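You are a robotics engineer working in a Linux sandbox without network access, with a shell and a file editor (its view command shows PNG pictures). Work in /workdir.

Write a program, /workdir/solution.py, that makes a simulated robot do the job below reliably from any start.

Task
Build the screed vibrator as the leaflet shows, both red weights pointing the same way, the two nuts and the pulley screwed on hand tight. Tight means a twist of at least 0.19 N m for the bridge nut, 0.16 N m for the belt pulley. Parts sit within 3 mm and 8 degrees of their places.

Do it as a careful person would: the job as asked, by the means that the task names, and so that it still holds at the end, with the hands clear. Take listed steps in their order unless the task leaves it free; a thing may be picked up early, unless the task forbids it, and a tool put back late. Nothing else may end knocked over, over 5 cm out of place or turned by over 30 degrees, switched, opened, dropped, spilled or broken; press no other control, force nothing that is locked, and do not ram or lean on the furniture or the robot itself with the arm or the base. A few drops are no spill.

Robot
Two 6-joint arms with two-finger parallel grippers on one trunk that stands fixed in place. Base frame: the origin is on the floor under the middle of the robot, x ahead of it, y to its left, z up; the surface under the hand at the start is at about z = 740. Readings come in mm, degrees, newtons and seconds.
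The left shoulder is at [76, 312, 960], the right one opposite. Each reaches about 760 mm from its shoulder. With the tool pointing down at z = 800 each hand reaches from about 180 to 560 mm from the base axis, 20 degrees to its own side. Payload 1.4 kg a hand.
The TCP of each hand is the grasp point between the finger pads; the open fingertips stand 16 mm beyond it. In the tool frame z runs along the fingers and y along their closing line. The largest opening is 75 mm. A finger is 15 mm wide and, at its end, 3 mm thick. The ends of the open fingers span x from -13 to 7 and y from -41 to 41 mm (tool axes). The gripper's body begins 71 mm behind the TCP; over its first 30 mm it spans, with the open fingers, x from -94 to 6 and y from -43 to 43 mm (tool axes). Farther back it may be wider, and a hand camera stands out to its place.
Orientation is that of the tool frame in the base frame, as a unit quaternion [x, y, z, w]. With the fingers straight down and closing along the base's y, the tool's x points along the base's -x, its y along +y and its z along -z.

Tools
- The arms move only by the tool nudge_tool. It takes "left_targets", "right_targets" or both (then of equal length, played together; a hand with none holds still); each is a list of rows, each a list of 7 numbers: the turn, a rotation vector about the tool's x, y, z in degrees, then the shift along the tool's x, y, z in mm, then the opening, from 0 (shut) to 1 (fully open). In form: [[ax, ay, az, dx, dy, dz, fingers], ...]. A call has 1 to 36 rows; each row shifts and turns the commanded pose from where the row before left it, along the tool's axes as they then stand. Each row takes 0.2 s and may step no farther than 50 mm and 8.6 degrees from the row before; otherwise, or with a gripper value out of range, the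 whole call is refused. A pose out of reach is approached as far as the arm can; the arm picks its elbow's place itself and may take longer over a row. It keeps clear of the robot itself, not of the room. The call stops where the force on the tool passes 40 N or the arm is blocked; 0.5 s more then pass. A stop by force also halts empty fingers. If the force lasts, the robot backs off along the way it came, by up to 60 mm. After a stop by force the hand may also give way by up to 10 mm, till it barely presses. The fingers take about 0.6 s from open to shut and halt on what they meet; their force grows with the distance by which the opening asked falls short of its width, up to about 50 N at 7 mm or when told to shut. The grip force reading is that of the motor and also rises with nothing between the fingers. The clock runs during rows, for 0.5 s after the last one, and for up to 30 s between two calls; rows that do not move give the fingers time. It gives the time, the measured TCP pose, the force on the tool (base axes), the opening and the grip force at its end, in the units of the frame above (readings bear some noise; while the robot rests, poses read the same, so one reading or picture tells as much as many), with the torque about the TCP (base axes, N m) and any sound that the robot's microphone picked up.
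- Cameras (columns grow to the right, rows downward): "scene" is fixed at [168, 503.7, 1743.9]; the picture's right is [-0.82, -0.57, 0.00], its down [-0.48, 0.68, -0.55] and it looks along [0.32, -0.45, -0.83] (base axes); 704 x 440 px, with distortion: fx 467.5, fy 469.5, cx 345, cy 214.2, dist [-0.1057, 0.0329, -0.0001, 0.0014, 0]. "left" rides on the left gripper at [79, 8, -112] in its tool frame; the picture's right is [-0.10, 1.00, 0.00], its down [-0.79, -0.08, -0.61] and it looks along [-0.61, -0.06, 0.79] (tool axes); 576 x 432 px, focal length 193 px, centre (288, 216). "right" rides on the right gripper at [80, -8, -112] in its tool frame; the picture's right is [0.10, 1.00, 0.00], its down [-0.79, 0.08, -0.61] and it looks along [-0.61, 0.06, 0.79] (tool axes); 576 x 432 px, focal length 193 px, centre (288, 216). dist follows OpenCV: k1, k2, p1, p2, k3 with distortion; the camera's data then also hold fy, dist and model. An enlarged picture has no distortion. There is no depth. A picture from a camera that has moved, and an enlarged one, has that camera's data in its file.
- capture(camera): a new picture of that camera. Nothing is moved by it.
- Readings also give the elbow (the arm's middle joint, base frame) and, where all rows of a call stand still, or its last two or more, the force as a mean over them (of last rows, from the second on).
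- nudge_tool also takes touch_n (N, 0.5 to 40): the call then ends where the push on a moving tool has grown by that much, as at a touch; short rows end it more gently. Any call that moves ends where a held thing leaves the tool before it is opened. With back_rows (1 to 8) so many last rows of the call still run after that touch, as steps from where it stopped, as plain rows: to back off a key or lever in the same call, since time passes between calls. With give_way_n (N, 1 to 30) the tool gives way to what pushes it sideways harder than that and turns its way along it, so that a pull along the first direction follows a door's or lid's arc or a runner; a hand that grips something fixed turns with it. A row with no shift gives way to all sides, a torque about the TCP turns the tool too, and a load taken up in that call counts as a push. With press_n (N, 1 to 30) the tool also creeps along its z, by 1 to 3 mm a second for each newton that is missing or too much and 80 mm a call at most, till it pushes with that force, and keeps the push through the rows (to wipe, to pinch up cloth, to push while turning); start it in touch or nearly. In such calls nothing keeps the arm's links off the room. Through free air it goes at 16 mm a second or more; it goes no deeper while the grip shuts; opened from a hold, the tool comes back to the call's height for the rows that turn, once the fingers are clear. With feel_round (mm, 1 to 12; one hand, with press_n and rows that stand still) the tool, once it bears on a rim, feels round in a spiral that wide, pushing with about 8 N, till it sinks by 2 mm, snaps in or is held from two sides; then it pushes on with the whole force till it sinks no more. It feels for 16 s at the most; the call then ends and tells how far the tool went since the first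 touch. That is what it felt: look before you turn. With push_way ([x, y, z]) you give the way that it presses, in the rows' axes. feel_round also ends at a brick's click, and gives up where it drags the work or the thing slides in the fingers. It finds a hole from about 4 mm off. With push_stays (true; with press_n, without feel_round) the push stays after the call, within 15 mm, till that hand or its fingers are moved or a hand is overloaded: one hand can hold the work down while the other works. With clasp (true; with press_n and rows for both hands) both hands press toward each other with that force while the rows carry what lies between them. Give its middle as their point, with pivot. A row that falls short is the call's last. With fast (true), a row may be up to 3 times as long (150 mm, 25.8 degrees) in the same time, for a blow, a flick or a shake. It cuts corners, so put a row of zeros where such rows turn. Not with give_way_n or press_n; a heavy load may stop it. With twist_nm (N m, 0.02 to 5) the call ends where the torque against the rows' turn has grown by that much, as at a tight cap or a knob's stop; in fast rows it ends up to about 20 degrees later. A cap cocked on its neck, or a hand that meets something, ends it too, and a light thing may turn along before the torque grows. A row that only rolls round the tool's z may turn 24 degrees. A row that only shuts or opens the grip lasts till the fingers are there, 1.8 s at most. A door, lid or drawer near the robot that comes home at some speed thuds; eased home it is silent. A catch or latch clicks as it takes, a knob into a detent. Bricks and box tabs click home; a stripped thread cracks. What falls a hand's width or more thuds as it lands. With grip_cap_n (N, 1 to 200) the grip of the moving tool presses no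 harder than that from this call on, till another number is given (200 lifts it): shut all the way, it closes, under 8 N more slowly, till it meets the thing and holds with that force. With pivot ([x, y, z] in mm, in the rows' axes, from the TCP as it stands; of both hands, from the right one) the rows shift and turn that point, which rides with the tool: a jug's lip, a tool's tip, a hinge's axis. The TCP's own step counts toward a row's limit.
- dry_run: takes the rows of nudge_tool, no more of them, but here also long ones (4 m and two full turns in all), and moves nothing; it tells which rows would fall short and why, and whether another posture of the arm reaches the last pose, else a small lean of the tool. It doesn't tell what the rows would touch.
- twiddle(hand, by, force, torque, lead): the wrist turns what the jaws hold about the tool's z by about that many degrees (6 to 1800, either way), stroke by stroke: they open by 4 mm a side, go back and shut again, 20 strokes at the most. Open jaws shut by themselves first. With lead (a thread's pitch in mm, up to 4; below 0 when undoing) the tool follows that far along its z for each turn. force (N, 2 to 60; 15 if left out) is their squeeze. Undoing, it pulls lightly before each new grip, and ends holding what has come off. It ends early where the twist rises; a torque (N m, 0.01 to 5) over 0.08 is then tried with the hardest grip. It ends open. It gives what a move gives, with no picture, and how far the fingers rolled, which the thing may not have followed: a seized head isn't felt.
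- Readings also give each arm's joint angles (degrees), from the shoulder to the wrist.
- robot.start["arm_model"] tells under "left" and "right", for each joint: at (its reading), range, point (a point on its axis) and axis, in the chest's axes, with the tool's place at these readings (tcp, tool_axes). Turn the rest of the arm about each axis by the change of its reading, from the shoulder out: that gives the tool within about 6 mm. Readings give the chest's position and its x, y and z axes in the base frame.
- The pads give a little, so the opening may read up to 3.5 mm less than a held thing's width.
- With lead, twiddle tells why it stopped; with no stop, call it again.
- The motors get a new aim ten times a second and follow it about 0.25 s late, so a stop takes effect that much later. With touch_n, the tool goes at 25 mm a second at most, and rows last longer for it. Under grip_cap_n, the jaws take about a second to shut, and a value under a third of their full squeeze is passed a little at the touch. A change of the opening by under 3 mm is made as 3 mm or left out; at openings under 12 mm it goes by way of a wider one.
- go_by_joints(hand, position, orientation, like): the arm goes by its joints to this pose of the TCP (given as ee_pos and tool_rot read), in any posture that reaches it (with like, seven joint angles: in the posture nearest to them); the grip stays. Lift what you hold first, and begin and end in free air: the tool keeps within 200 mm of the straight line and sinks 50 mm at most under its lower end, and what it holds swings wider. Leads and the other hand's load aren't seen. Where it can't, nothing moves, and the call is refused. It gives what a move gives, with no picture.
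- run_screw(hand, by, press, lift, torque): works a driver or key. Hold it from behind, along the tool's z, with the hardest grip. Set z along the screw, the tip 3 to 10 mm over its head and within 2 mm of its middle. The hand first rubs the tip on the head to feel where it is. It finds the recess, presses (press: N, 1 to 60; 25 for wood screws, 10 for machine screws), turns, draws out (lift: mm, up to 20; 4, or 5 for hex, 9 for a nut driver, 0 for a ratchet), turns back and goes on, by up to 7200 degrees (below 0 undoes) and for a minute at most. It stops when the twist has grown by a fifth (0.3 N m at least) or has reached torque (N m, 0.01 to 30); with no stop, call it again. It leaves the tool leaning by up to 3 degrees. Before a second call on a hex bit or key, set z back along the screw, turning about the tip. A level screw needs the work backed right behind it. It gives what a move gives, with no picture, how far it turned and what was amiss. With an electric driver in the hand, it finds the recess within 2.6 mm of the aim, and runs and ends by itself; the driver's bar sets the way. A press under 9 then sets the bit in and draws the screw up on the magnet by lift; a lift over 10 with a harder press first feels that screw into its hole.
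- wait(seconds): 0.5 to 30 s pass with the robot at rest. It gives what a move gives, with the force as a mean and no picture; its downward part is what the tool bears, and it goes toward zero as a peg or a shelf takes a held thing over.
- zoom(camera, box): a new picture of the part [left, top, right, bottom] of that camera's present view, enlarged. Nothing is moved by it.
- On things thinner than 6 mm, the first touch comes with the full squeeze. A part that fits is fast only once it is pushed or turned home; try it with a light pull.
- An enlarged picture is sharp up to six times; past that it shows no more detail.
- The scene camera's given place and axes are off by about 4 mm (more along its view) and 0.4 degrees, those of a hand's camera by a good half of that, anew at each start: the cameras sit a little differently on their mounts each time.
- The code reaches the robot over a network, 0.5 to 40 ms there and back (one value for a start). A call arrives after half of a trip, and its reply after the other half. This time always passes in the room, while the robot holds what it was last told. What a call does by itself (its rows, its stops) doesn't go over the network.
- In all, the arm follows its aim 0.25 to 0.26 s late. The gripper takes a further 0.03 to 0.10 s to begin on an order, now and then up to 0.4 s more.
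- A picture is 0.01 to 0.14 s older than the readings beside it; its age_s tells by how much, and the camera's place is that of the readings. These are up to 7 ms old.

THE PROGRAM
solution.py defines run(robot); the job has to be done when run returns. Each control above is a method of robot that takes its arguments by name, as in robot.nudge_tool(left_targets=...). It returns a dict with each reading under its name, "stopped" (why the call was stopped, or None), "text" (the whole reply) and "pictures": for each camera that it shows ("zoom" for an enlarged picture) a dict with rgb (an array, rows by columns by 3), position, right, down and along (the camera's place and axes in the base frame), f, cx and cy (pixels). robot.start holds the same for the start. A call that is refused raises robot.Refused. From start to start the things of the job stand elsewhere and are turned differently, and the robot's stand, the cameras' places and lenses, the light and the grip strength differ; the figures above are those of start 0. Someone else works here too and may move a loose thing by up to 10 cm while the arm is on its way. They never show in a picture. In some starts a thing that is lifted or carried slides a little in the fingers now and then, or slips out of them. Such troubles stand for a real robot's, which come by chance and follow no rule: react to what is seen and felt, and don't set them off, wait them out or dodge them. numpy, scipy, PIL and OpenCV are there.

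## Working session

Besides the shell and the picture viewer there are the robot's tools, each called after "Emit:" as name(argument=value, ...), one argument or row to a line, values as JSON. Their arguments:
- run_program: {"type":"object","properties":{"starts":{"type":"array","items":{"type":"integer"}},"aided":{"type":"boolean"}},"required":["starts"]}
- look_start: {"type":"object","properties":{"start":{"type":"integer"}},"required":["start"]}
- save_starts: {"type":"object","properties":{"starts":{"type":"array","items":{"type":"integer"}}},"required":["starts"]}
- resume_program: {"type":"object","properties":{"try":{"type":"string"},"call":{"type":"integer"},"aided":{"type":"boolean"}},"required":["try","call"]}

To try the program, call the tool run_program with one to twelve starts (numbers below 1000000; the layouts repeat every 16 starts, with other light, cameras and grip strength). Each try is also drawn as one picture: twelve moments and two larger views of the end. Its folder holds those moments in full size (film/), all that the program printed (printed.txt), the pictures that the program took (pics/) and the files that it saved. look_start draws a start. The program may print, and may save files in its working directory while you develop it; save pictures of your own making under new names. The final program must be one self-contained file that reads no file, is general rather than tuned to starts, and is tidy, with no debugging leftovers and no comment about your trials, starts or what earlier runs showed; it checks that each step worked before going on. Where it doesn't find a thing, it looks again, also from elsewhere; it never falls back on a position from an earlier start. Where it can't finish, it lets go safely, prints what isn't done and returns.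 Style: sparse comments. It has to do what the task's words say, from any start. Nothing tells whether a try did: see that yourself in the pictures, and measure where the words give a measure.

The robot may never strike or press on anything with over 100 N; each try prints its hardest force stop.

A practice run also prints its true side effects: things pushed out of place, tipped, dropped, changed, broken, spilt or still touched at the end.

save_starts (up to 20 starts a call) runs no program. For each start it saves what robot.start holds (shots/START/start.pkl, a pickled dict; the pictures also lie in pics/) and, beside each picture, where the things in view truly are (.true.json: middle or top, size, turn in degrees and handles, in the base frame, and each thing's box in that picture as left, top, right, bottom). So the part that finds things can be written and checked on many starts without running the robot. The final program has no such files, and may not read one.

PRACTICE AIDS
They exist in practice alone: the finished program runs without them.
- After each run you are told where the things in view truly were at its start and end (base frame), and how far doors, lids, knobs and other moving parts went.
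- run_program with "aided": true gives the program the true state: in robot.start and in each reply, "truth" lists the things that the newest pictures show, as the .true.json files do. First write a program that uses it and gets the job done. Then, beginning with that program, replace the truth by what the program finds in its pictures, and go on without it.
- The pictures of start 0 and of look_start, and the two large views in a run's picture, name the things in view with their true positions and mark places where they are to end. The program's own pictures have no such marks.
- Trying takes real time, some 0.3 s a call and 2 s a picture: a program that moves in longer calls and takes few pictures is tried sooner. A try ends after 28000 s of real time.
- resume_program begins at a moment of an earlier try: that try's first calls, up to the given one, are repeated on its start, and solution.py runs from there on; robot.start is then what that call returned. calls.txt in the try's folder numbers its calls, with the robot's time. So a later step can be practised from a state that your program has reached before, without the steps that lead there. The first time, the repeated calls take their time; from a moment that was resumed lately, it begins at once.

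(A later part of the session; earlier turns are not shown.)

```bash
cd /workdir; cat src/e_bench.py src/f_survey.py
```

```text
# ---------------------------------------------------------------- what is where

@dataclass(eq=False)
class Part:
    kind: Kind
    pose: np.ndarray
    state: str = "loose"         # loose, held, fitted, lost or fixture
    in_hand: np.ndarray = None
    quality: float = 1.0         # of the fit that identified it

    def middle(self):
        return apply(self.pose, (*self.kind.middle, self.kind.height / 2))

    def boxes(self):
        return [(self.pose @ T, half, radius) for T, half, radius in self.kind.boxes]


ROBOT_BOXES = [box(130, 402, 700, 880, at=(52, 0)), drum(45, 860, 1800),
               *(drum(50, 860, 1010, (60, 300 * s)) for s in (-1, 1))]


def posture(side, swing, reach, height, tilt):
    """Joint angles with the TCP that far from the shoulder, at that height over the bench."""
    p = shoulder(side) * (1, 1, 0) + rz(swing) @ (reach, 0, NOMINAL_BENCH + height)
    return inverse(side, frame(tool_axes(swing, tilt), p))


def yellow(rgb):
    r, g, b = cv2.GaussianBlur(rgb, (0, 0), 1).astype(float).transpose(2, 0, 1) + 1
    return (b < 0.3 * r) & (g > 0.6 * r) & (g < 0.95 * r) & (r > 70)


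class Bench:
    """Knows the base, the parts and the obstacles, and moves the hands among them."""

    def __init__(self, robot):
        self.robot = robot
        self.hands = [Hand(robot, name) for name in SIDE]
        self.base, self.level = None, NOMINAL_BENCH
        self.parts, self.clutter, self.sightings = [], [], []
        self.landmarks = []   # fitted parts that have become one with the base
        self.ground = None    # lines around the bench top
        self.failures = []    # postures at which something went wrong

    def obstacles(self, without=(), robot=True):
        boxes = self.clutter + ROBOT_BOXES * robot
        for part in [self.base, *self.parts]:
            if part and part.state not in ("held", "lost") and part not in without:
                boxes += part.boxes()
        return Obstacles(boxes, self.level)

    def supports(self, points, margin):
        return (points[:, :2] @ self.ground[:, :2].T + self.ground[:, 2]).max(1) < -margin

    def grounded(self, pose):
        return shift(z=self.level - pose[2, 3]) @ pose

    def height_to_clear(self, pose):
        """How far a thing at this pose has to rise to be above the studs and the shaft, if it is on the base."""
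        x, y, z = apply(inv(self.base.pose), pose[:3, 3])
        return SHAFT_TOP + 20 - z if abs(x) < 30 and abs(y) < 95 else 0.0

    def screens(self, view, without=()):
        """The things that may hide others in this view."""
        into = inv(view.hand.camera(view))
        return [(p.kind.shape, into @ p.pose) for p in [self.base, *self.parts]
                if p and p.state not in ("held", "lost") and p not in without
                and view.covers(apply(into, p.middle() + 0.7 * p.kind.radius * np.r_[np.eye(3), -np.eye(3)])).any()]

    # ---- calibration

    def calibrate(self):
        """Fits the joint offsets and the base's pose to all sightings of the base."""
        yaw0, origin = bearing_of(self.base.pose[:, 0]), self.base.pose[:3, 3].copy()
        spread = np.tile([2.5] * 6 + [0.25] * 3 + [0.8] * 3, 2)

        def adopt(x):
            self.base.pose, self.level = frame(rz(yaw0 + x[3]), origin + x[:3]), origin[2] + x[2]
            for hand, v in zip(self.hands, x[4:].reshape(2, 12)):
                hand.offsets, hand.flange, hand.fix = v[:6], frame(rot(v[6:9]), v[9:]), np.eye(4)

        def misses(x):
            adopt(x)
            out = [x[4:] / spread, [(self.level - NOMINAL_BENCH) / 4]]
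            for hand, joints, seen in self.sightings:
                E = inv(self.base.pose) @ hand.model(joints) @ hand.eye @ seen
                out += [np.degrees([E[2, 1], E[0, 2], E[1, 0]]) / 0.2, E[:3, 3] / 1.2]
            return np.concatenate(out)

        x = np.r_[np.zeros(4), np.ravel([np.r_[h.offsets, rotvec(h.flange), h.flange[:3, 3]] for h in self.hands])]
        fit = least_squares(misses, x, loss="soft_l1", f_scale=2.0, max_nfev=25, ftol=1e-4, x_scale="jac")
        adopt(fit.x)
        log("cal", len(self.sightings), self.base.pose[:3, 3], bearing_of(self.base.pose[:, 0]), fit.fun[25:].std())  #DBG

    def spot_base(self):
        """The biggest yellow patch on the bench."""
        best, cell = (5000.0, None), 4.0
        x, y = np.meshgrid(np.arange(-100, 900, cell), np.arange(-900, 900, cell))
        ground = np.dstack([x, y, np.full(x.shape, NOMINAL_BENCH + 12)])
        near = np.hypot(x - 60, abs(y) - 300) < 680
        for swing, tilt in ((-15, 28), (25, 28), (-15, 12), (25, 12), (60, 20)):
            for hand in self.hands:
                hand.swing([posture(hand.side, swing * hand.side, 290, 330, tilt)])
                view = hand.zoom(0, 0, 576)
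                X = apply(inv(hand.camera(view)), ground)
                mask = (view.sample(view.pixels(X), yellow(view.rgb).astype(np.uint8)) > 0) & view.covers(X) & near
                mask = cv2.morphologyEx(mask.astype(np.uint8), cv2.MORPH_CLOSE, np.ones((5, 5)))
                count, labels = cv2.connectedComponents(mask)
                for label in range(1, count):
                    if (labels == label).sum() * cell ** 2 > best[0]:
                        best = (labels == label).sum() * cell ** 2, ground[labels == label].mean(0)
                self.park(hand)
            log("yellow", swing, tilt, best)  #DBG
            if best[0] > 14000:
                break
        if best[1] is None:
            raise Trouble("the base plate is not in sight")
        return best[1] * (1, 1, 0) + NOMINAL_BENCH * UP

    def viewpoint(self, hand, point, turn, tilt, roll, height):
        """Joints that bring the point into the free part of the picture, or None."""
        radial = bearing_of(point - shoulder(hand.side))
        for more in range(0, 46, 5):
            R = tool_axes(radial + turn * (1 - more / 60), tilt + more) @ rx(roll)
            ray = R @ (-0.26, 0, 0.97)
            eye = R @ hand.eye[:3, 3]
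            if ray[2] > -0.35:
                break
            T = frame(R, point - eye + ray * (height + eye[2]) / ray[2])
            far = norm((T[:3, 3] - shoulder(hand.side))[:2]) > 215
            if hand.margin(T) > 4 and far and Obstacles(ROBOT_BOXES, 0).clearance(apply(T, BODY_CLOUD)) > 30:
                return hand.joints_for(T)
        return None

    def sight_base(self, hand, radius, turns, lifts):
        view = hand.look(self.base.pose[:3, 3] + 35 * UP, 105 + radius / 2)
        guess = inv(hand.camera(view)) @ self.base.pose
        fit = view.locate(BASE, guess, radius, (6, 6, 10, 30, 30, 30), turns, lifts, cell=2.2, count=4)
        log("base", hand.name, fit.quality, fit.seen)  #DBG
        keep("base", view, BASE.shape, fit.pose)  #DBG
        if fit.quality < 0.58 or fit.seen < 0.5:
            return False
        if not self.sightings:
            T = hand.camera(view) @ fit.pose
            if T[:2, 0] @ T[:2, 3] < 0:
                fit.pose, T = fit.pose @ spin(180), T @ spin(180)
            self.base.pose = frame(rz(bearing_of(T[:, 0])), T[:3, 3])
        self.sightings.append((hand, view.joints, fit.pose))
        self.calibrate()
        return True

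    def get_bearings(self):
        for hand in self.hands:
            hand.set_jaws(FULL_OPENING)
        self.base = Part(BASE, shift(*self.spot_base()), "fixture")
        views = [(0, 15, 0, 210), (35, 15, 0, 190), (-35, 15, 0, 190), (0, -5, 0, 190), (0, 38, 0, 180),
                 (15, 20, 22, 230), (-15, 20, -22, 230), (0, 10, 0, 280)]
        for hand in sorted(self.hands, key=lambda h: norm(shoulder(h.side) - self.base.pose[:3, 3])):
            good, knows_fingers = 0, False
            for spec in views:
                joints = self.viewpoint(hand, self.base.pose[:3, 3], *spec)
                if joints is None:
                    continue
                hand.swing([joints])
                knows_fingers = knows_fingers or hand.find_fingers()
                turns = range(0, 180, 5) if not self.sightings else range(-8, 9, 4) if good < 2 else (-2, 2)
                good += self.sight_base(hand, 90 if good == 0 else 35, turns, (-24, -12, 0, 12, 24) if good < 2 else (-8, 0, 8))
                if good == 7:
                    break
            self.park(hand)
        if len(self.sightings) < 3:
            raise Trouble("the base plate could not be measured")

    def orient(self, hand, share=0.1):
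        """Corrects the hand's pose by a picture of the base, if that share of it is in view."""
        view = hand.look(self.base.pose[:3, 3] + 45 * UP, 105)
        fixture = replace(BASE, shape=BASE.shape + [Moved(body, inv(self.base.pose) @ part.pose)
                                                    for part in self.landmarks for body in part.kind.shape])
        others, spread = self.screens(view, [self.base, *self.landmarks]), (2, 2, 2, 6, 6, 6)
        guess = inv(hand.camera(view)) @ self.base.pose
        fit = view.refine(fixture.shape, guess, spread, others=others)
        if fit.quality < 0.65:
            wider = view.locate(fixture, guess, 15, spread, (-2, 0, 2), (-5, 0, 5), 1.5, others)
            fit = wider if wider.quality > fit.quality + 0.03 else fit
        keep("orient", view, fixture.shape, fit.pose, others)  #DBG
        log("orient", fit.quality, fit.seen, (inv(guess) @ fit.pose)[:3, 3], rotvec(inv(guess) @ fit.pose))  #DBG
        correction = norm((fit.pose - guess)[:3, 3])
        if fit.quality < np.interp(correction, (4, 12), (0.5, 0.64)) or fit.seen < share:
            return False
        hand.fix = self.base.pose @ inv(hand.model(view.joints) @ hand.eye @ fit.pose)
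        return True

    # ---- moving about

    def cloud(self, hand):
        points = gripper_cloud(hand.opening)
        return np.vstack([points, apply(hand.held.in_hand, hand.held.kind.surface)]) if hand.held else points

    def raised(self, hand, joints, rise):
        """The posture with the tool higher up, drawn in or tilted as far as the joints need it."""
        T = forward(hand.side, joints)
        inward = -rz(joints[0])[:, 0]
        for back in range(0, 80, 5):
            q = inverse(hand.side, shift(*(rise * UP + back * inward)) @ T)
            if q[2] > 28 or rise == 0:
                break
        q[3] = min(q[3], 84)
        return q

    def travel(self, hand, joints):
        """Goes to a posture over the lowest route that is clear."""
        for other in self.hands:
            if other is not hand:
                self.park(other)
        self.route(hand, joints)

    def route(self, hand, joints):
        obstacles, cloud = self.obstacles(), self.cloud(hand)
        start = inverse(hand.side, hand.reading)

        def gap(q):
            points = apply(hand.model(q), cloud)
            return min(obstacles.clearance(points), points[:, 2].min() - self.level)

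        def slack(waypoints):
            worst = np.inf
            for a, b in zip([start, *waypoints], waypoints):
                n = int(max(abs(b - a)[:3].max() / 2.5, abs(b - a).max() / 6)) + 1
                for i in range(1, n + 1):
                    q = a + (b - a) * i / n
                    wanted = min(28, *(g - 2 + 0.5 * abs(q - end).max() for end, g in ends))
                    worst = min(worst, gap(q) - wanted)
                    if worst < best[0]:
                        return worst
            return worst

        ends, best = [(q, gap(q)) for q in (start, joints)], (-np.inf, None)
        heights = [hand.model(q)[2, 3] - self.level for q in (start, joints)]
        for level in (0, 90, 130, 175, 220, 270):
            waypoints = [self.raised(hand, q, level - h) for q, h in zip((start, joints), heights) if level > h + 5] + [joints]
            best = max(best, (slack(waypoints), waypoints), key=lambda b: b[0])
            if best[0] >= 0:
                break
        if best[0] < -14:
            raise Trouble("there is no clear way for the arm")
        if hand.swing(best[1]):
            raise Trouble("the arm was stopped on its way")

    def park(self, hand):
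        if not hand.parked:
            joints = posture(hand.side, 75 * hand.side, 260, 320, 15)
            self.route(hand, joints)
            hand.parked = True


# ---------------------------------------------------------------- finding the parts

CELL = 6.0
FARTHEST = 770.0


def round_kernel(size):
    return cv2.getStructuringElement(cv2.MORPH_ELLIPSE, (size, size))


class Colours:
    """Where a picture shows the wood of the bench, and how much redder than that it is."""

    def __init__(self, rgb):
        c = np.log(cv2.GaussianBlur(rgb, (0, 0), 1.0).astype(np.float32) + 6)
        red, blue, light = c[..., 0] - c[..., 1], c[..., 2] - c[..., 1], c[..., 1]
        likely = (red > 0.07) & (red < 0.5) & (blue < -0.22) & (blue > -0.75) & (light > 3.9)
        enough = likely.mean() > 0.04
        self.red, blue, light = (v - (np.median(v[likely]) if enough else 9) for v in (red, blue, light))
        woody = (abs(self.red) < 0.075) & (abs(blue) < 0.2) & (light > -0.6) & (light < 0.45)
        woody = cv2.morphologyEx(woody.astype(np.uint8), cv2.MORPH_OPEN, np.ones((3, 3)))
        _, labels, stats, _ = cv2.connectedComponentsWithStats(woody, connectivity=4)
        self.wood = (stats[:, cv2.CC_STAT_AREA] > 0.015 * woody.size)[labels] & (woody > 0)

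    def suit(self, kind, mask):
        filled = mask & ~self.wood
        if filled.sum() < (0.2 if kind.name in ("shaft", "block") else 0.35) * max(mask.sum(), 20):
            return False
        return ((self.red[filled] > 0.3).mean() > 0.45) == (kind is WEIGHT)


class Survey:
    """Finds the loose things and the clutter as what is not bare wood."""

    def __init__(self, bench):
        self.bench = bench
        self.grid = np.stack(np.meshgrid(np.arange(-250, 1000, CELL), np.arange(-1200, 1200, CELL), 0), -1)[:, :, 0]
        self.reach = np.hypot(self.grid[..., 0] - 60, abs(self.grid[..., 1]) - 300)
        self.seen, self.bare = (np.zeros(self.reach.shape, bool) for _ in range(2))
        self.bulk = 41    # pixels; narrower things are split off the big patches

    def missing(self):
        there = [part.kind.name for part in self.bench.parts if part.state != "lost"]
        return [name for name, count in PARTS_LIST.items() if there.count(name) < count]

    def sweep(self, stations):
        bench = self.bench
        for hand in bench.hands:
            for swing, reach, height, tilt in stations:
                joints = posture(hand.side, swing * hand.side, reach, height, tilt)
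                if norm((shoulder(hand.side) + rz(joints[0]) @ (reach + 90, 0, 0) - bench.base.pose[:3, 3])[:2]) < 640:
                    self.visit(hand, joints)

    def everything(self):
        for turn, self.bulk in ((0, 41), (18, 81), (-12, 61), (8, 101)):
            stations = [(swing + turn, *rest) for i, swing in enumerate((-38, 0, 38, 76))
                        for rest in ((260, 255, -3), (430, 275, 16))[::-1 if i % 2 else 1]]
            self.sweep(stations)
            self.map_clutter()
            if not self.missing():
                return
        raise Trouble("not found: " + ", ".join(self.missing()))

    def search(self, hand):
        """Looks for the lost parts, first around where they were."""
        bench = self.bench
        for part in bench.parts:
            for turn, tilt, height, self.bulk in ((0, 10, 190, 61), (35, 10, 230, 101), (-35, 10, 230, 81), (0, 0, 280, 41)):
                if part.state != "lost" or part.kind.name not in self.missing():
                    break
                place = (*part.middle()[:2], bench.level)
                for looker in sorted(bench.hands, key=lambda h: h is not hand):
                    joints = bench.viewpoint(looker, np.array(place), turn, tilt, 0, height)
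                    if joints is not None and self.visit(looker, joints):
                        break
        if self.missing():
            self.everything()

    def visit(self, hand, joints):
        hand.fix, hand.jaws = np.eye(4), FULL_OPENING
        try:
            self.bench.travel(hand, joints)
        except Trouble:
            return False
        self.look_around(hand)
        return True

    def look_around(self, hand):
        view, bench = hand.zoom(108, 0, 360), self.bench
        camera, colours = hand.camera(view), Colours(view.rgb)
        fingers = view.silhouette(view.blockers, 4)
        X = apply(inv(camera), self.grid + bench.level * UP)
        uv = view.pixels(X)
        seen = view.covers(X) & (view.sample(uv, fingers.astype(np.uint8)) == 0) & (X[..., 2] < 800)
        self.seen |= seen
        self.bare |= seen & (view.sample(uv, colours.wood.astype(np.uint8)) > 0)
        for part in bench.parts:
            mask = view.silhouette([(part.kind.shape, inv(camera) @ part.pose)]) & ~fingers
            if part.state == "loose" and mask.sum() > 200 and colours.wood[mask].mean() > 0.9:
                part.state = "lost"
        tried = []
        while spots := [s for s in self.blobs(view, colours, fingers) if all(norm(s[0] - uv) > 8 for uv in tried)]:
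            tried.append(spots[0][0])
            self.identify(hand, view, colours, *spots[0])
        keep_mask("around", view, colours, bench, tried)  #DBG

    def on_level(self, view, uv, height):
        camera = view.hand.camera(view)
        rays = np.c_[(np.atleast_2d(uv) - view.centre) / view.f, np.ones(np.size(uv) // 2)] @ camera[:3, :3].T
        return camera[:3, 3] + rays * (self.bench.level + height - camera[2, 3]) / np.minimum(rays[:, 2:], -0.01)

    def blobs(self, view, colours, fingers):
        """Middle (pixel) and radius (mm) of the patches that no known thing explains, biggest first."""
        odd = (~colours.wood | fingers) & ~view.silhouette(self.bench.screens(view), 6)
        _, labels, stats, _ = cv2.connectedComponentsWithStats(odd.astype(np.uint8))
        big = (odd & (stats[:, cv2.CC_STAT_AREA] > 20000)[labels]).astype(np.uint8)
        bulk = cv2.dilate(cv2.erode(big, round_kernel(self.bulk)), round_kernel(self.bulk + 12))
        odd &= ~fingers & (bulk == 0)
        count, labels = cv2.connectedComponents(cv2.morphologyEx(odd.astype(np.uint8), cv2.MORPH_OPEN, np.ones((4, 4))))
        found, eye = [], view.hand.camera(view)[:3, 3]
        for label in range(1, count):
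            uv = np.argwhere(labels == label)[:, ::-1].astype(float)
            ground = self.on_level(view, uv[::3], 10)[:, :2]
            middle = ground.mean(0)
            radius = np.linalg.norm(ground - middle, axis=1).max()
            inside = uv.min() > 2 and (view.size - uv.max(0)).min() > 3
            within = min(norm(middle - shoulder(side)[:2]) for side in (-1, 1)) < FARTHEST + radius
            steep = norm(middle - eye[:2]) < 1.4 * (eye[2] - self.bench.level)
            if len(uv) > 50 and 8 < radius < 150 and inside and within and steep:
                found.append((len(uv), uv.mean(0), radius))
        return [hit[1:] for hit in sorted(found, key=lambda hit: -hit[0])]

    def identify(self, hand, wide, colours, uv, radius):
        bench = self.bench
        view = hand.look(self.on_level(wide, uv, 10)[0], max(radius + 22, 70))
        into, others, best = inv(hand.camera(view)), bench.screens(view), (0.0, None, None)
        for kind in (BEARING, SHAFT, LYING_SHAFT, WEIGHT, SPACER, BRIDGE, NUT, PULLEY, BLOCK):
            if radius < 0.25 * kind.radius:
                continue
            spot = self.on_level(wide, uv, kind.height * 0.6)[0] * (1, 1, 0) + bench.level * UP
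            slack = min(radius, 50) + 0.3 * max(kind.radius, kind.height)
            turns = np.arange(0, kind.period or 1, min(10, 300 / kind.radius))
            fit = view.locate(kind, into @ shift(*spot) @ inv(shift(*kind.middle)), slack, (0.8, 0.8, 8, 12, 12, 4), turns,
                              (-4, 4), max(1.0, slack / 35), others)
            if fit.quality > best[0] and fit.seen > 0.5 and colours.suit(kind, wide.silhouette([(kind.shape, fit.pose)])):
                best = fit.quality, kind, fit.pose
            log("   try", kind.name, fit.quality, fit.seen)  #DBG
        quality, kind, pose = best
        log("blob", self.on_level(wide, uv, 10)[0], radius, kind and kind.name, quality)  #DBG
        if kind: keep("blob", view, kind.shape, pose, others)  #DBG
        if kind and quality > kind.sure:
            self.enter(Part(kind, bench.grounded(upright(inv(into) @ pose)), quality=quality))

    def enter(self, new):
        """Takes a sighting for the part that it most likely is, else for a new one."""
        def away(part):
            return norm((part.middle() - new.middle())[:2])

        for part in self.bench.parts:
            if part.state == "loose" and part.kind.name != new.kind.name and away(part) < 24:
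                if part.quality > new.quality:
                    return
                part.state = "lost"
        mates = [part for part in self.bench.parts if part.kind.name == new.kind.name]
        loose = [part for part in mates if part.state == "loose"]
        choice = [part for part in loose if away(part) < 35] or [part for part in mates if part.state == "lost"]
        if not choice and len(mates) < PARTS_LIST.get(new.kind.name, 1):
            self.bench.parts.append(new)
        elif choice := choice or [part for part in loose if part.quality < new.quality - 0.15]:
            part = min(choice, key=away)
            part.kind, part.pose, part.state, part.quality = new.kind, new.pose, "loose", new.quality

    def map_clutter(self):
        """What hides the bench from every side counts as a tall obstacle."""
        bench = self.bench
        _, labels, stats, _ = cv2.connectedComponentsWithStats(self.bare.astype(np.uint8))
        top = labels == 1 + stats[1:, cv2.CC_STAT_AREA].argmax()
        bench.ground, bench.clutter = ConvexHull(self.grid[top][:, :2]).equations, []
        hidden = self.seen & ~self.bare & (self.reach < FARTHEST + 100) & (self.reach > 300)
        hidden[hidden] = bench.supports(self.grid[hidden], 0)
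        hidden[hidden] = bench.obstacles().gaps(self.grid[hidden] + (bench.level + 5) * UP).min(0) > 12
        count, labels, stats, _ = cv2.connectedComponentsWithStats(cv2.erode(hidden.astype(np.uint8), np.ones((3, 3))))
        for label in range(1, count):
            if stats[label, cv2.CC_STAT_AREA] * CELL ** 2 > 2500:
                cells = self.grid[labels == label][:, :2]
                rows = cells[:, 1] // (3 * CELL)
                for strip in (cells[rows == row] for row in np.unique(rows)):
                    half = np.ptp(strip, axis=0) / 2 + 1.5 * CELL
                    bench.clutter.append(box(*half, bench.level, bench.level + 240, CELL, (strip.min(0) + strip.max(0)) / 2))
        log("clutter", len(bench.clutter))  #DBG
```

```bash
cd /workdir; cat src/g_plan.py src/h_skills.py
```

```text
# ---------------------------------------------------------------- choosing grips

BEST_RATE = 15.6
STEEPEST_FIT = 36
PRESS_JAWS = 28.0
RELEASE_GAP = 4.5
DRAG_TILTS, DRAG_ROLLS = (-10, 15, 30, 38, 44, 50, 58), (0, -55, 55, -85, 85, -108, 108)


def grip_on(kind, turn, tilt):
    """The tool's pose in the part's axes."""
    R = tool_axes(turn, tilt)
    p = (*kind.grip_at, 0) - R @ PAD
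    return frame(R, (*p[:2], kind.tip - (TIP_CORNERS @ R[2]).min()))


def lowest_tip(R):
    heights = TIP_CORNERS @ R[2]
    return TIP_CORNERS[heights < heights.min() + 1].mean(0)


def touching(R, point):
    return frame(R, point - R @ lowest_tip(R))


def hover_over(kind):
    return max(45.0, kind.height - kind.tip + 16)


def screwing_jaws(kind):
    return min(kind.width + 22, FULL_OPENING)


def steps_to(height, start=0.0):
    return tuple(np.linspace(start, height, int((height - start) / 22) + 2))


@dataclass
class Plan:
    score: float
    hand: Hand
    grip: np.ndarray
    gap: float = 0.0         # beside each finger before the grip
    goal: np.ndarray = None
    action: str = "move"     # move it on the bench, fit it, or drag it
    stroke: float = 0.0      # how far the hand can turn it there


def best_of(plans):
    return max(filter(None, plans), key=lambda plan: plan.score, default=None)


class Planner:
    """Rates hand poses for one part among the things as they lie now."""

    def __init__(self, bench, part, slack=0.0):
        self.bench, self.part, self.kind, self.slack = bench, part, part.kind, slack
        self.others, self.rated = bench.obstacles([part]), {}

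    def rate(self, hand, T, opening, rises):
        """Higher is better; None if the hand cannot move along the upright line there."""
        key = hand.name, opening, rises, (T[:3] * (50, 50, 50, 1)).round().astype(int).tobytes()
        if key not in self.rated:
            self.rated[key] = None
            joints = [hand.joints_for(shift(z=rise) @ T) for rise in (rises[0], rises[-1])]
            margin = min(joint_margin(hand.side, q) for q in joints)
            if margin < -self.slack:
                return None
            cloud = apply(T, gripper_cloud(opening))
            room = cloud[ABOVE_TIPS, 2].min() - self.bench.level - 3
            for rise in rises:
                room = min(room, self.others.clearance(cloud + rise * UP, 14))
                if room < 2.5 - self.slack:
                    return None
            failed = sum(who is hand and abs(q - joints[0]).max() < 14 for who, q in self.bench.failures)
            self.rated[key] = (min(room, 12) - 0.5 * max(0, 7 - room) + 0.3 * min(margin, 12)
                               - 0.02 * abs(joints[0][4:]).sum() - 5 * failed)
        return self.rated[key]

    def turns(self):
        return self.kind.grip_turns or range(0, 360, 10)

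    def grips(self, steepest=90):
        own = Obstacles(self.kind.boxes, 0)
        for turn, tilt in product(self.turns(), self.kind.tilts):
            grip = grip_on(self.kind, turn, tilt)
            if tilt <= steepest and own.clearance(apply(grip, BODY_CLOUD)) > 4:
                yield grip, -0.08 * abs(tilt - 20) - 0.3 * max(0, tilt - 29)

    def picking(self, hand, grip, pose):
        """Score and gap beside each finger for taking the part from that pose, or None."""
        rises = (0, 14, max(hover_over(self.kind), self.bench.height_to_clear(pose)))
        for gap, cost in ((7.0, 0), (4.0, 3)):
            score = self.rate(hand, pose @ grip, min(self.kind.width + 2 * gap, FULL_OPENING), rises)
            if score is not None:
                return score - cost, gap
        return None

    def placing(self, hand, grip, goals, rises):
        """Score and goal for the best of the goals, or None."""
        rated = [(self.rate(hand, goal @ grip, self.kind.width + 2 * RELEASE_GAP, rises), goal) for goal in goals]
        return max((r for r in rated if r[0] is not None), key=lambda r: r[0], default=None)

    def starts(self):
        return [Plan(found[0] + merit, hand, grip, gap=found[1]) for hand in self.bench.hands
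                for grip, merit in self.grips() if (found := self.picking(hand, grip, self.part.pose))]

    def finishes(self, goals, rises, action="fit"):
        return [Plan(found[0] + merit, hand, grip, goal=found[1], action=action) for hand in self.bench.hands
                for grip, merit in self.grips(STEEPEST_FIT) if (found := self.placing(hand, grip, goals, rises))]

    def standing(self):
        """Finishes that stand the lying shaft up on the bench."""
        spots = [self.spots([side])[:1] for side in SIDE.values()]
        goals = [frame(rz(yaw), spot) @ inv(LAID_DOWN) for spot in sum(spots, []) for yaw in range(0, 360, 15)]
        return self.finishes(goals, steps_to(62), "move")

    def screwing(self, seat, rises):
        """Finishes from which the hand can turn the part by a long stroke, clockwise."""
        kind, plans = self.kind, []
        for hand, tilt in product(self.bench.hands, (15, 22, 29, 36)):
            headings = bearing_of(seat - shoulder(hand.side)) + np.arange(120, -121, -5)
            tools = [shift(*seat) @ grip_on(kind, heading, tilt) for heading in headings]
            scores = [self.rate(hand, T, screwing_jaws(kind), (0, 15)) for T in tools]
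            windows = [(min(first, *scores[i:i + n]) + stroke / 6 - 20, headings[i], stroke)
                       for stroke in range(60, 121, kind.period or 30) for n in [stroke // 5 + 1] for i in range(len(scores) - n + 1)
                       if None not in scores[i:i + n] and (first := self.rate(hand, tools[i], screwing_jaws(kind), rises)) is not None]
            if windows:
                score, heading, stroke = max(windows)
                plans += [Plan(score - 0.15 * abs(tilt - 22), hand, grip_on(kind, turn, tilt), 0, frame(rz(heading - turn), seat),
                               "fit", stroke) for turn in self.turns()]
        return [plan for plan in plans if plan.stroke == max(p.stroke for p in plans)]

    def from_pose(self, pose, finishes):
        """The best of these finishes that can begin at the pose."""
        best = None
        for plan in sorted(finishes, key=lambda p: -p.score):
            if best and plan.score + BEST_RATE < best.score:
                break
            if found := self.picking(plan.hand, plan.grip, pose):
                best = best_of([best, replace(plan, score=plan.score + found[0], gap=found[1])])
        return best

    def to_pose(self, pose, starts):
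        """The best of these starts that can end at the pose on the bench, or at one that looks the same."""
        best, goals = None, [pose @ spin(turn) for turn in range(0, 360, self.kind.period or 10)]
        for plan in sorted(starts, key=lambda p: -p.score):
            if best and plan.score + BEST_RATE < best.score + 1:
                break
            if found := self.placing(plan.hand, plan.grip, goals, (0, hover_over(self.kind))):
                best = best_of([best, replace(plan, score=plan.score + found[0], goal=found[1])])
        return best

    def spots(self, sides, shun=None):
        """Free places on the bench, those first that suit the arms on these sides."""
        grid = np.array(list(product(range(140, 640, 25), range(-700, 701, 25), [self.bench.level + 10])))
        room = self.others.gaps(grid).min(0) - self.kind.radius
        reach = np.array([np.linalg.norm((grid - shoulder(side))[:, :2], axis=1) for side in sides])
        cost = abs(reach - 370).max(0) + 0.1 * np.linalg.norm(grid - self.part.middle(), axis=1) - 2 * np.minimum(room, 55)
        usable = (room > 18) & self.bench.supports(grid, self.kind.radius + 50)
        if shun is not None:
            usable &= np.linalg.norm(grid - shun, axis=1) > 150 + self.kind.radius
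        return [grid[i] - 10 * UP for i in np.argsort(cost) if usable[i]]

    def poses_at(self, spot):
        return [frame(rz(yaw), spot) @ inv(shift(*self.kind.middle)) for yaw in range(0, self.kind.period or 1, 15)]

    def detour(self, starts, finishes):
        """The first leg of a way over the bench, which changes the hand or the part's heading."""
        best = None
        for n, spot in enumerate(self.spots({best_of(plans).hand.side for plans in (starts, finishes)})[:60:2]):
            for pose in self.poses_at(spot):
                second = self.from_pose(pose, finishes)
                first = second and self.to_pose(pose, starts)
                best = best_of([best, first and replace(first, score=first.score + second.score)])
            if best and n >= 3:
                break
        return best

    def aside(self, starts, shun=None):
        """A way to any free place."""
        for spot in self.spots([best_of(starts).hand.side], shun)[:60:2]:
            if plan := best_of(self.to_pose(pose, starts) for pose in self.poses_at(spot)):
                return plan
        return None

    def clearing(self, shun):
        """Any way of getting the part away from a point."""
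        starts = self.starts()
        return starts and self.aside(starts, shun) or self.kind.name != "shaft" and self.dragging()

    def pressing(self, point, height, force, jaws):
        """A hand pose, in place of the grip, with both fingertips on either side of the point."""
        plans = []
        for hand, heading, tilt in product(self.bench.hands, range(0, 360, 10), (13, 20, 27, 34)):
            T = touching(tool_axes(heading, tilt), point)
            score = self.rate(hand, T, jaws, steps_to(height))
            if score is not None:
                q = hand.joints_for(T)
                margin = joint_margin(hand.side, hand.leaning(q, lowest_tip(T[:3, :3]), -force * UP))
                plans.append(Plan(score - 0.2 * abs(tilt - 18) - 0.1 * abs(q[4]) + min(margin - 3, 0), hand, T))
        return best_of(plans)

    def dragging(self):
        """A straight pull with the shut fingers on top of the part, to a place nearer by or with more room."""
        kind, pose, middle = self.kind, self.part.pose, self.part.middle()
        body, moves = apply(pose, kind.surface), []
        least = min(self.others.clearance(body) - 1, 8)
        for way in np.c_[arc(1, 0, 345, 24), np.zeros(24)]:
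            for length in range(10, 141, 10):
                room = self.others.clearance(body + length * way, 45)
                if room < least or not self.bench.supports((middle + length * way)[None], kind.radius + 40)[0]:
                    break
                reach = min(norm((middle + length * way - shoulder(side))[:2]) for side in SIDE.values())
                if length >= 40:
                    moves.append((room - 0.4 * max(0, reach - 590) - 0.4 * max(0, 260 - reach) - 0.08 * length, length, way))
        for _, length, way in sorted(moves, key=lambda move: -move[0])[:80]:
            plans = []
            for rim, hand, turn, tilt, roll in product((-1, 1), self.bench.hands, (0, -15, 15), DRAG_TILTS, DRAG_ROLLS):
                contact = middle + kind.height / 2 * UP + rim * 0.38 * kind.width * way
                T = touching(tool_axes(bearing_of(middle - shoulder(hand.side)) + turn, tilt, roll), contact)
                scores = (self.rate(hand, shift(*(length * share * way)) @ T, 0, (0, 35)) for share in (0, 1, 0.33, 0.67))
                if len(scores := list(takewhile(lambda score: score is not None, scores))) == 4:
                    plans.append(Plan(min(scores) - 0.1 * abs(tilt - 15) - 2 * rim, hand, inv(pose) @ T, 0,
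                                      shift(*(length * way)) @ pose, "drag"))
            if plans:
                return best_of(plans)
        return None


# ---------------------------------------------------------------- taking and moving parts

def twin_near(kind, pose, like):
    """Of the poses in which a thing looks the same, the one turned most like another."""
    turn = bearing_of((inv(pose) @ like)[:, 0])
    return pose @ spin(turn - wrap(turn, kind.period) if kind.period else turn)


class Handler:
    """Takes parts, sets them down and drags them."""

    def __init__(self, bench, survey):
        self.bench, self.survey = bench, survey

    def sight(self, hand, part, radius):
        """The pose of a loose part in a fresh picture, or None."""
        kind = part.kind
        view = hand.look(part.middle(), max(kind.radius, kind.height / 2) + radius + 5)
        camera, others = hand.camera(view), self.bench.screens(view, [part])
        turns = (0,) if not kind.period else range(0, kind.period, 6) if radius > 20 else (-8, -4, 0, 4, 8)
        lifts = (-12, -6, 0, 6, 12) if radius > 20 else (-5, 0, 5) if radius > 8 else (0,)
        fit = view.locate(kind, inv(camera) @ part.pose, radius, (0.7, 0.7, 6, 9, 9, 6), turns, lifts,
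                          max(0.6, kind.radius / 60, radius / 45), others)
        log("sight", kind.name, radius, fit.quality, fit.seen, (camera @ fit.pose)[:3, 3] - part.pose[:3, 3])  #DBG
        keep("sight", view, kind.shape, fit.pose, others)  #DBG
        if fit.quality < kind.sure - 0.1 * (radius < 8) or fit.seen < 0.35:
            return None
        return twin_near(kind, upright(camera @ fit.pose), part.pose)

    def approach(self, hand, part, grip, jaws):
        """Hovers over a part and brings its pose, its neighbours' and the hand's up to date."""
        bench = self.bench
        hand.fix, hand.jaws = np.eye(4), jaws
        rise = max(hover_over(part.kind), bench.height_to_clear(part.pose))
        bench.travel(hand, hand.joints_for(shift(z=rise) @ part.pose @ grip))
        oriented = norm(part.middle() - bench.base.middle()) < 170 and bench.orient(hand, 0.5)
        seen = self.sight(hand, part, 13)
        if seen is None:
            seen = self.sight(hand, part, 40)
        if seen is None or any(norm((p.pose - seen)[:3, 3]) < 15 for p in bench.parts if p is not part and p.state == "loose"):
            part.state = "lost"
            raise Trouble(f"the {part.kind.name} is not where it was")
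        error = (part.pose - seen)[:3, 3]
        error = shift(*error) if not oriented and norm(error) < 15 else shift(z=error[2])
        hand.fix, part.pose = error @ hand.fix, error @ seen
        cloud = apply(part.pose @ grip, gripper_cloud(jaws))
        for other in bench.parts:
            if other is not part and other.state == "loose" and Obstacles(other.boxes(), 0).clearance(cloud) < 14:
                if (seen := self.sight(hand, other, 13)) is not None:
                    other.pose = shift(z=(other.pose - seen)[2, 3]) @ seen

    def close_in(self, hand, part, grip, low):
        hand.settle(shift(z=hover_over(part.kind)) @ part.pose @ grip, 2.5, 3)
        hand.settle(shift(z=low) @ part.pose @ grip, 1.5, 3)
        seen = self.sight(hand, part, 6)
        if seen is None:
            raise Trouble(f"the {part.kind.name} is not where it was")
        error = shift(*(part.pose - seen)[:3, 3])
        hand.fix, part.pose = error @ hand.fix, error @ seen
        hand.settle(shift(z=low) @ part.pose @ grip, 1.3)

    def take(self, part, plan):
        hand, kind, bench = plan.hand, part.kind, self.bench
        self.approach(hand, part, plan.grip, min(kind.width + 2 * plan.gap, FULL_OPENING))
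        if Planner(bench, part, 1.5).rate(hand, part.pose @ plan.grip, hand.jaws, (0, 14, hover_over(kind))) is None:
            raise Trouble(f"there is no room to take the {kind.name}")
        self.close_in(hand, part, plan.grip, np.clip(kind.height - kind.tip + 7, 15, 25))
        goal = part.pose @ plan.grip
        hand.settle(shift(z=3) @ goal, 2.5, 2, 6)
        hand.settle(goal, 1.0, 4)
        log("grip error", *hand.error(goal, PAD))  #DBG
        if norm(hand.error(goal, PAD)[0]) > 3.5:
            raise Trouble(f"the fingers did not get around the {kind.name}")
        part.in_hand = inv(hand.pose()) @ part.pose
        part.in_hand[1, 3] = inv(plan.grip)[1, 3]
        hand.set_jaws(0)
        hand.held, part.state = part, "held"
        hand.slide(shift(z=max(35, bench.height_to_clear(part.pose))), 8)
        self.inspect(hand)

    def inspect(self, hand):
        """Measures how the held part sits in the fingers; tells how far its origin had shifted."""
        part, kind = hand.held, hand.held.kind
        view = hand.look(apply(hand.pose() @ part.in_hand, (*kind.middle, kind.height / 2)), max(kind.radius, kind.height / 2) + 9)
        if not hand.grips(kind):
            raise Trouble(f"the {kind.name} is not in the fingers")
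        view.blockers.pop()
        into = inv(hand.eye)
        fit = view.refine(kind.shape, into @ part.in_hand, (3, 3, 3, 3, 3, 3), (9, 7, 5, 4, 3, 2, 1.5, 1, 1))
        if fit.quality < kind.sure + 0.1:
            poses = [into @ about(PAD, ry(pivot)) @ part.in_hand for pivot in range(-36, 37, 4)]
            wider = view.find(kind.shape, poses, disc(11, 0.5) @ into[:3, [0, 2, 1]].T, 0.5, (3, 3, 3, 3, 3, 3), count=5)
            fit = max(fit, wider, key=lambda f: f.quality)
        moved = inv(part.in_hand) @ hand.eye @ fit.pose
        keep("held", view, kind.shape, fit.pose)  #DBG
        log("held", kind.name, fit.quality, fit.seen, moved[:3, 3], rotvec(moved), hand.opening)  #DBG
        if fit.quality < 0.45:
            raise Trouble(f"the {kind.name} sits askew in the fingers")
        part.in_hand = hand.eye @ fit.pose
        return norm(moved[:3, 3])

    def let_go(self, hand, state):
        part, bench = hand.held, self.bench
        hand.push(part.in_hand[:3, 3], -0.5 * UP)
        obstacles, width = bench.obstacles(), part.kind.width
        gap = next((gap for gap in (10, 7) if obstacles.clearance(apply(hand.pose(), gripper_cloud(width + 2 * gap))) > 2.5), RELEASE_GAP)
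        part.pose, part.state, hand.held = hand.pose() @ part.in_hand, state, None
        hand.set_jaws(width + 2 * gap)

    def put_down(self, hand, goal):
        part, bench = hand.held, self.bench
        hand.fix = np.eye(4)
        bench.travel(hand, hand.joints_for(shift(z=45) @ goal @ inv(part.in_hand)))
        with suppress(Trouble):
            self.inspect(hand)
        hand.settle(shift(z=18) @ goal @ inv(part.in_hand), 1.5, 4)
        hand.lower(part.in_hand[:3, 3], -UP, 45, 1.5)
        self.let_go(hand, "loose")
        if part.kind is LYING_SHAFT and lean_of(goal) > 45:
            part.kind, part.pose = SHAFT, part.pose @ LAID_DOWN
        part.pose = bench.grounded(upright(part.pose))
        log("put down", part.kind.name, part.pose[:3, 3], bearing_of(part.pose[:, 0]))  #DBG
        hand.slide(shift(z=hover_over(part.kind) + 10), 8)

    def drag(self, part, plan):
        hand, move = plan.hand, plan.goal @ inv(part.pose)
        self.approach(hand, part, plan.grip, 0)
        self.close_in(hand, part, plan.grip, 10)
        tip = lowest_tip(hand.pose()[:3, :3])
        hand.lower(tip, -UP, 20, 1)
        hand.pull(tip, move[:3, 3], 3.5)
        hand.push(tip, 0 * UP)
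        part.pose = shift(*(apply(hand.pose(), tip) - apply(part.pose @ plan.grip, tip))[:2]) @ part.pose
        hand.slide(shift(z=45), 8)

    def choose(self, name, finishes_of):
        """The part to move next, and how."""
        bench = self.bench
        planners = [Planner(bench, part) for part in bench.parts if part.kind.name == name and part.state == "loose"]
        finishes = {p: p.standing() if p.kind is LYING_SHAFT else finishes_of(p) for p in planners}
        if not any(finishes.values()):
            raise Trouble(f"no hand can bring the {name} to its place")
        ways = (lambda p: p.from_pose(p.part.pose, finishes[p]),
                lambda p: (starts := p.starts()) and finishes[p] and p.detour(starts, finishes[p]),
                lambda p: name != "shaft" and p.dragging())
        for way in ways:
            if options := [(p.part, plan) for p in planners if (plan := way(p))]:
                return max(options, key=lambda option: option[1].score)
        wanted = planners[0].part
        for part in sorted(bench.parts, key=lambda part: norm(part.middle() - wanted.middle())):
            if part.state == "loose" and part is not wanted and part.kind is not BLOCK and norm(part.middle() - wanted.middle()) < 140:
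                if plan := Planner(bench, part).clearing(wanted.middle()):
                    return part, plan
        if wanted.kind is LYING_SHAFT and (plan := planners[0].dragging()):
            return wanted, plan
        raise Trouble(f"the {name} cannot be reached")

    def fetch(self, name, finishes_of):
        """Takes a part in a grip with which it can be fitted, moving it or others first if need be."""
        for _ in range(6):
            part, plan = self.choose(name, finishes_of)
            log("plan", part.kind.name, part.middle()[:2], plan.hand.name, plan.action, plan.score, "gap", plan.gap, "tilt", 180 - lean_of(plan.grip), "to", plan.goal[:2, 3], plan.stroke)  #DBG
            if plan.action == "drag":
                self.drag(part, plan)
                continue
            self.take(part, plan)
            if plan.action == "fit":
                return plan
            self.put_down(plan.hand, plan.goal)
        raise Trouble(f"the {name} could not be brought within reach")

    def free_hands(self):
        """After trouble: sets down what is still held and lifts the hands clear."""
        bench = self.bench
        for hand in bench.hands:
            if hand.parked:
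                continue
            bench.failures.append((hand, inverse(hand.side, hand.reading)))
            part = hand.held
            if part and not hand.grips(part.kind):
                part.pose, part.state, hand.held = bench.grounded(upright(hand.pose() @ part.in_hand)), "lost", None
            hand.push(PAD, 0 * UP)
            if not hand.held:
                hand.set_jaws(hand.opening + 2 * RELEASE_GAP)
            tips = apply(hand.pose(), PAD)
            hand.slide(shift(z=max(bench.level + 70 - tips[2], bench.height_to_clear(shift(*tips)) + 15)), 8)
            if hand.held:
                plan = Planner(bench, part, 1.5).aside([Plan(0, hand, inv(part.in_hand))])
                if plan is None:
                    raise Trouble(f"there is no place to put the {part.kind.name} down")
                self.put_down(hand, plan.goal)
```

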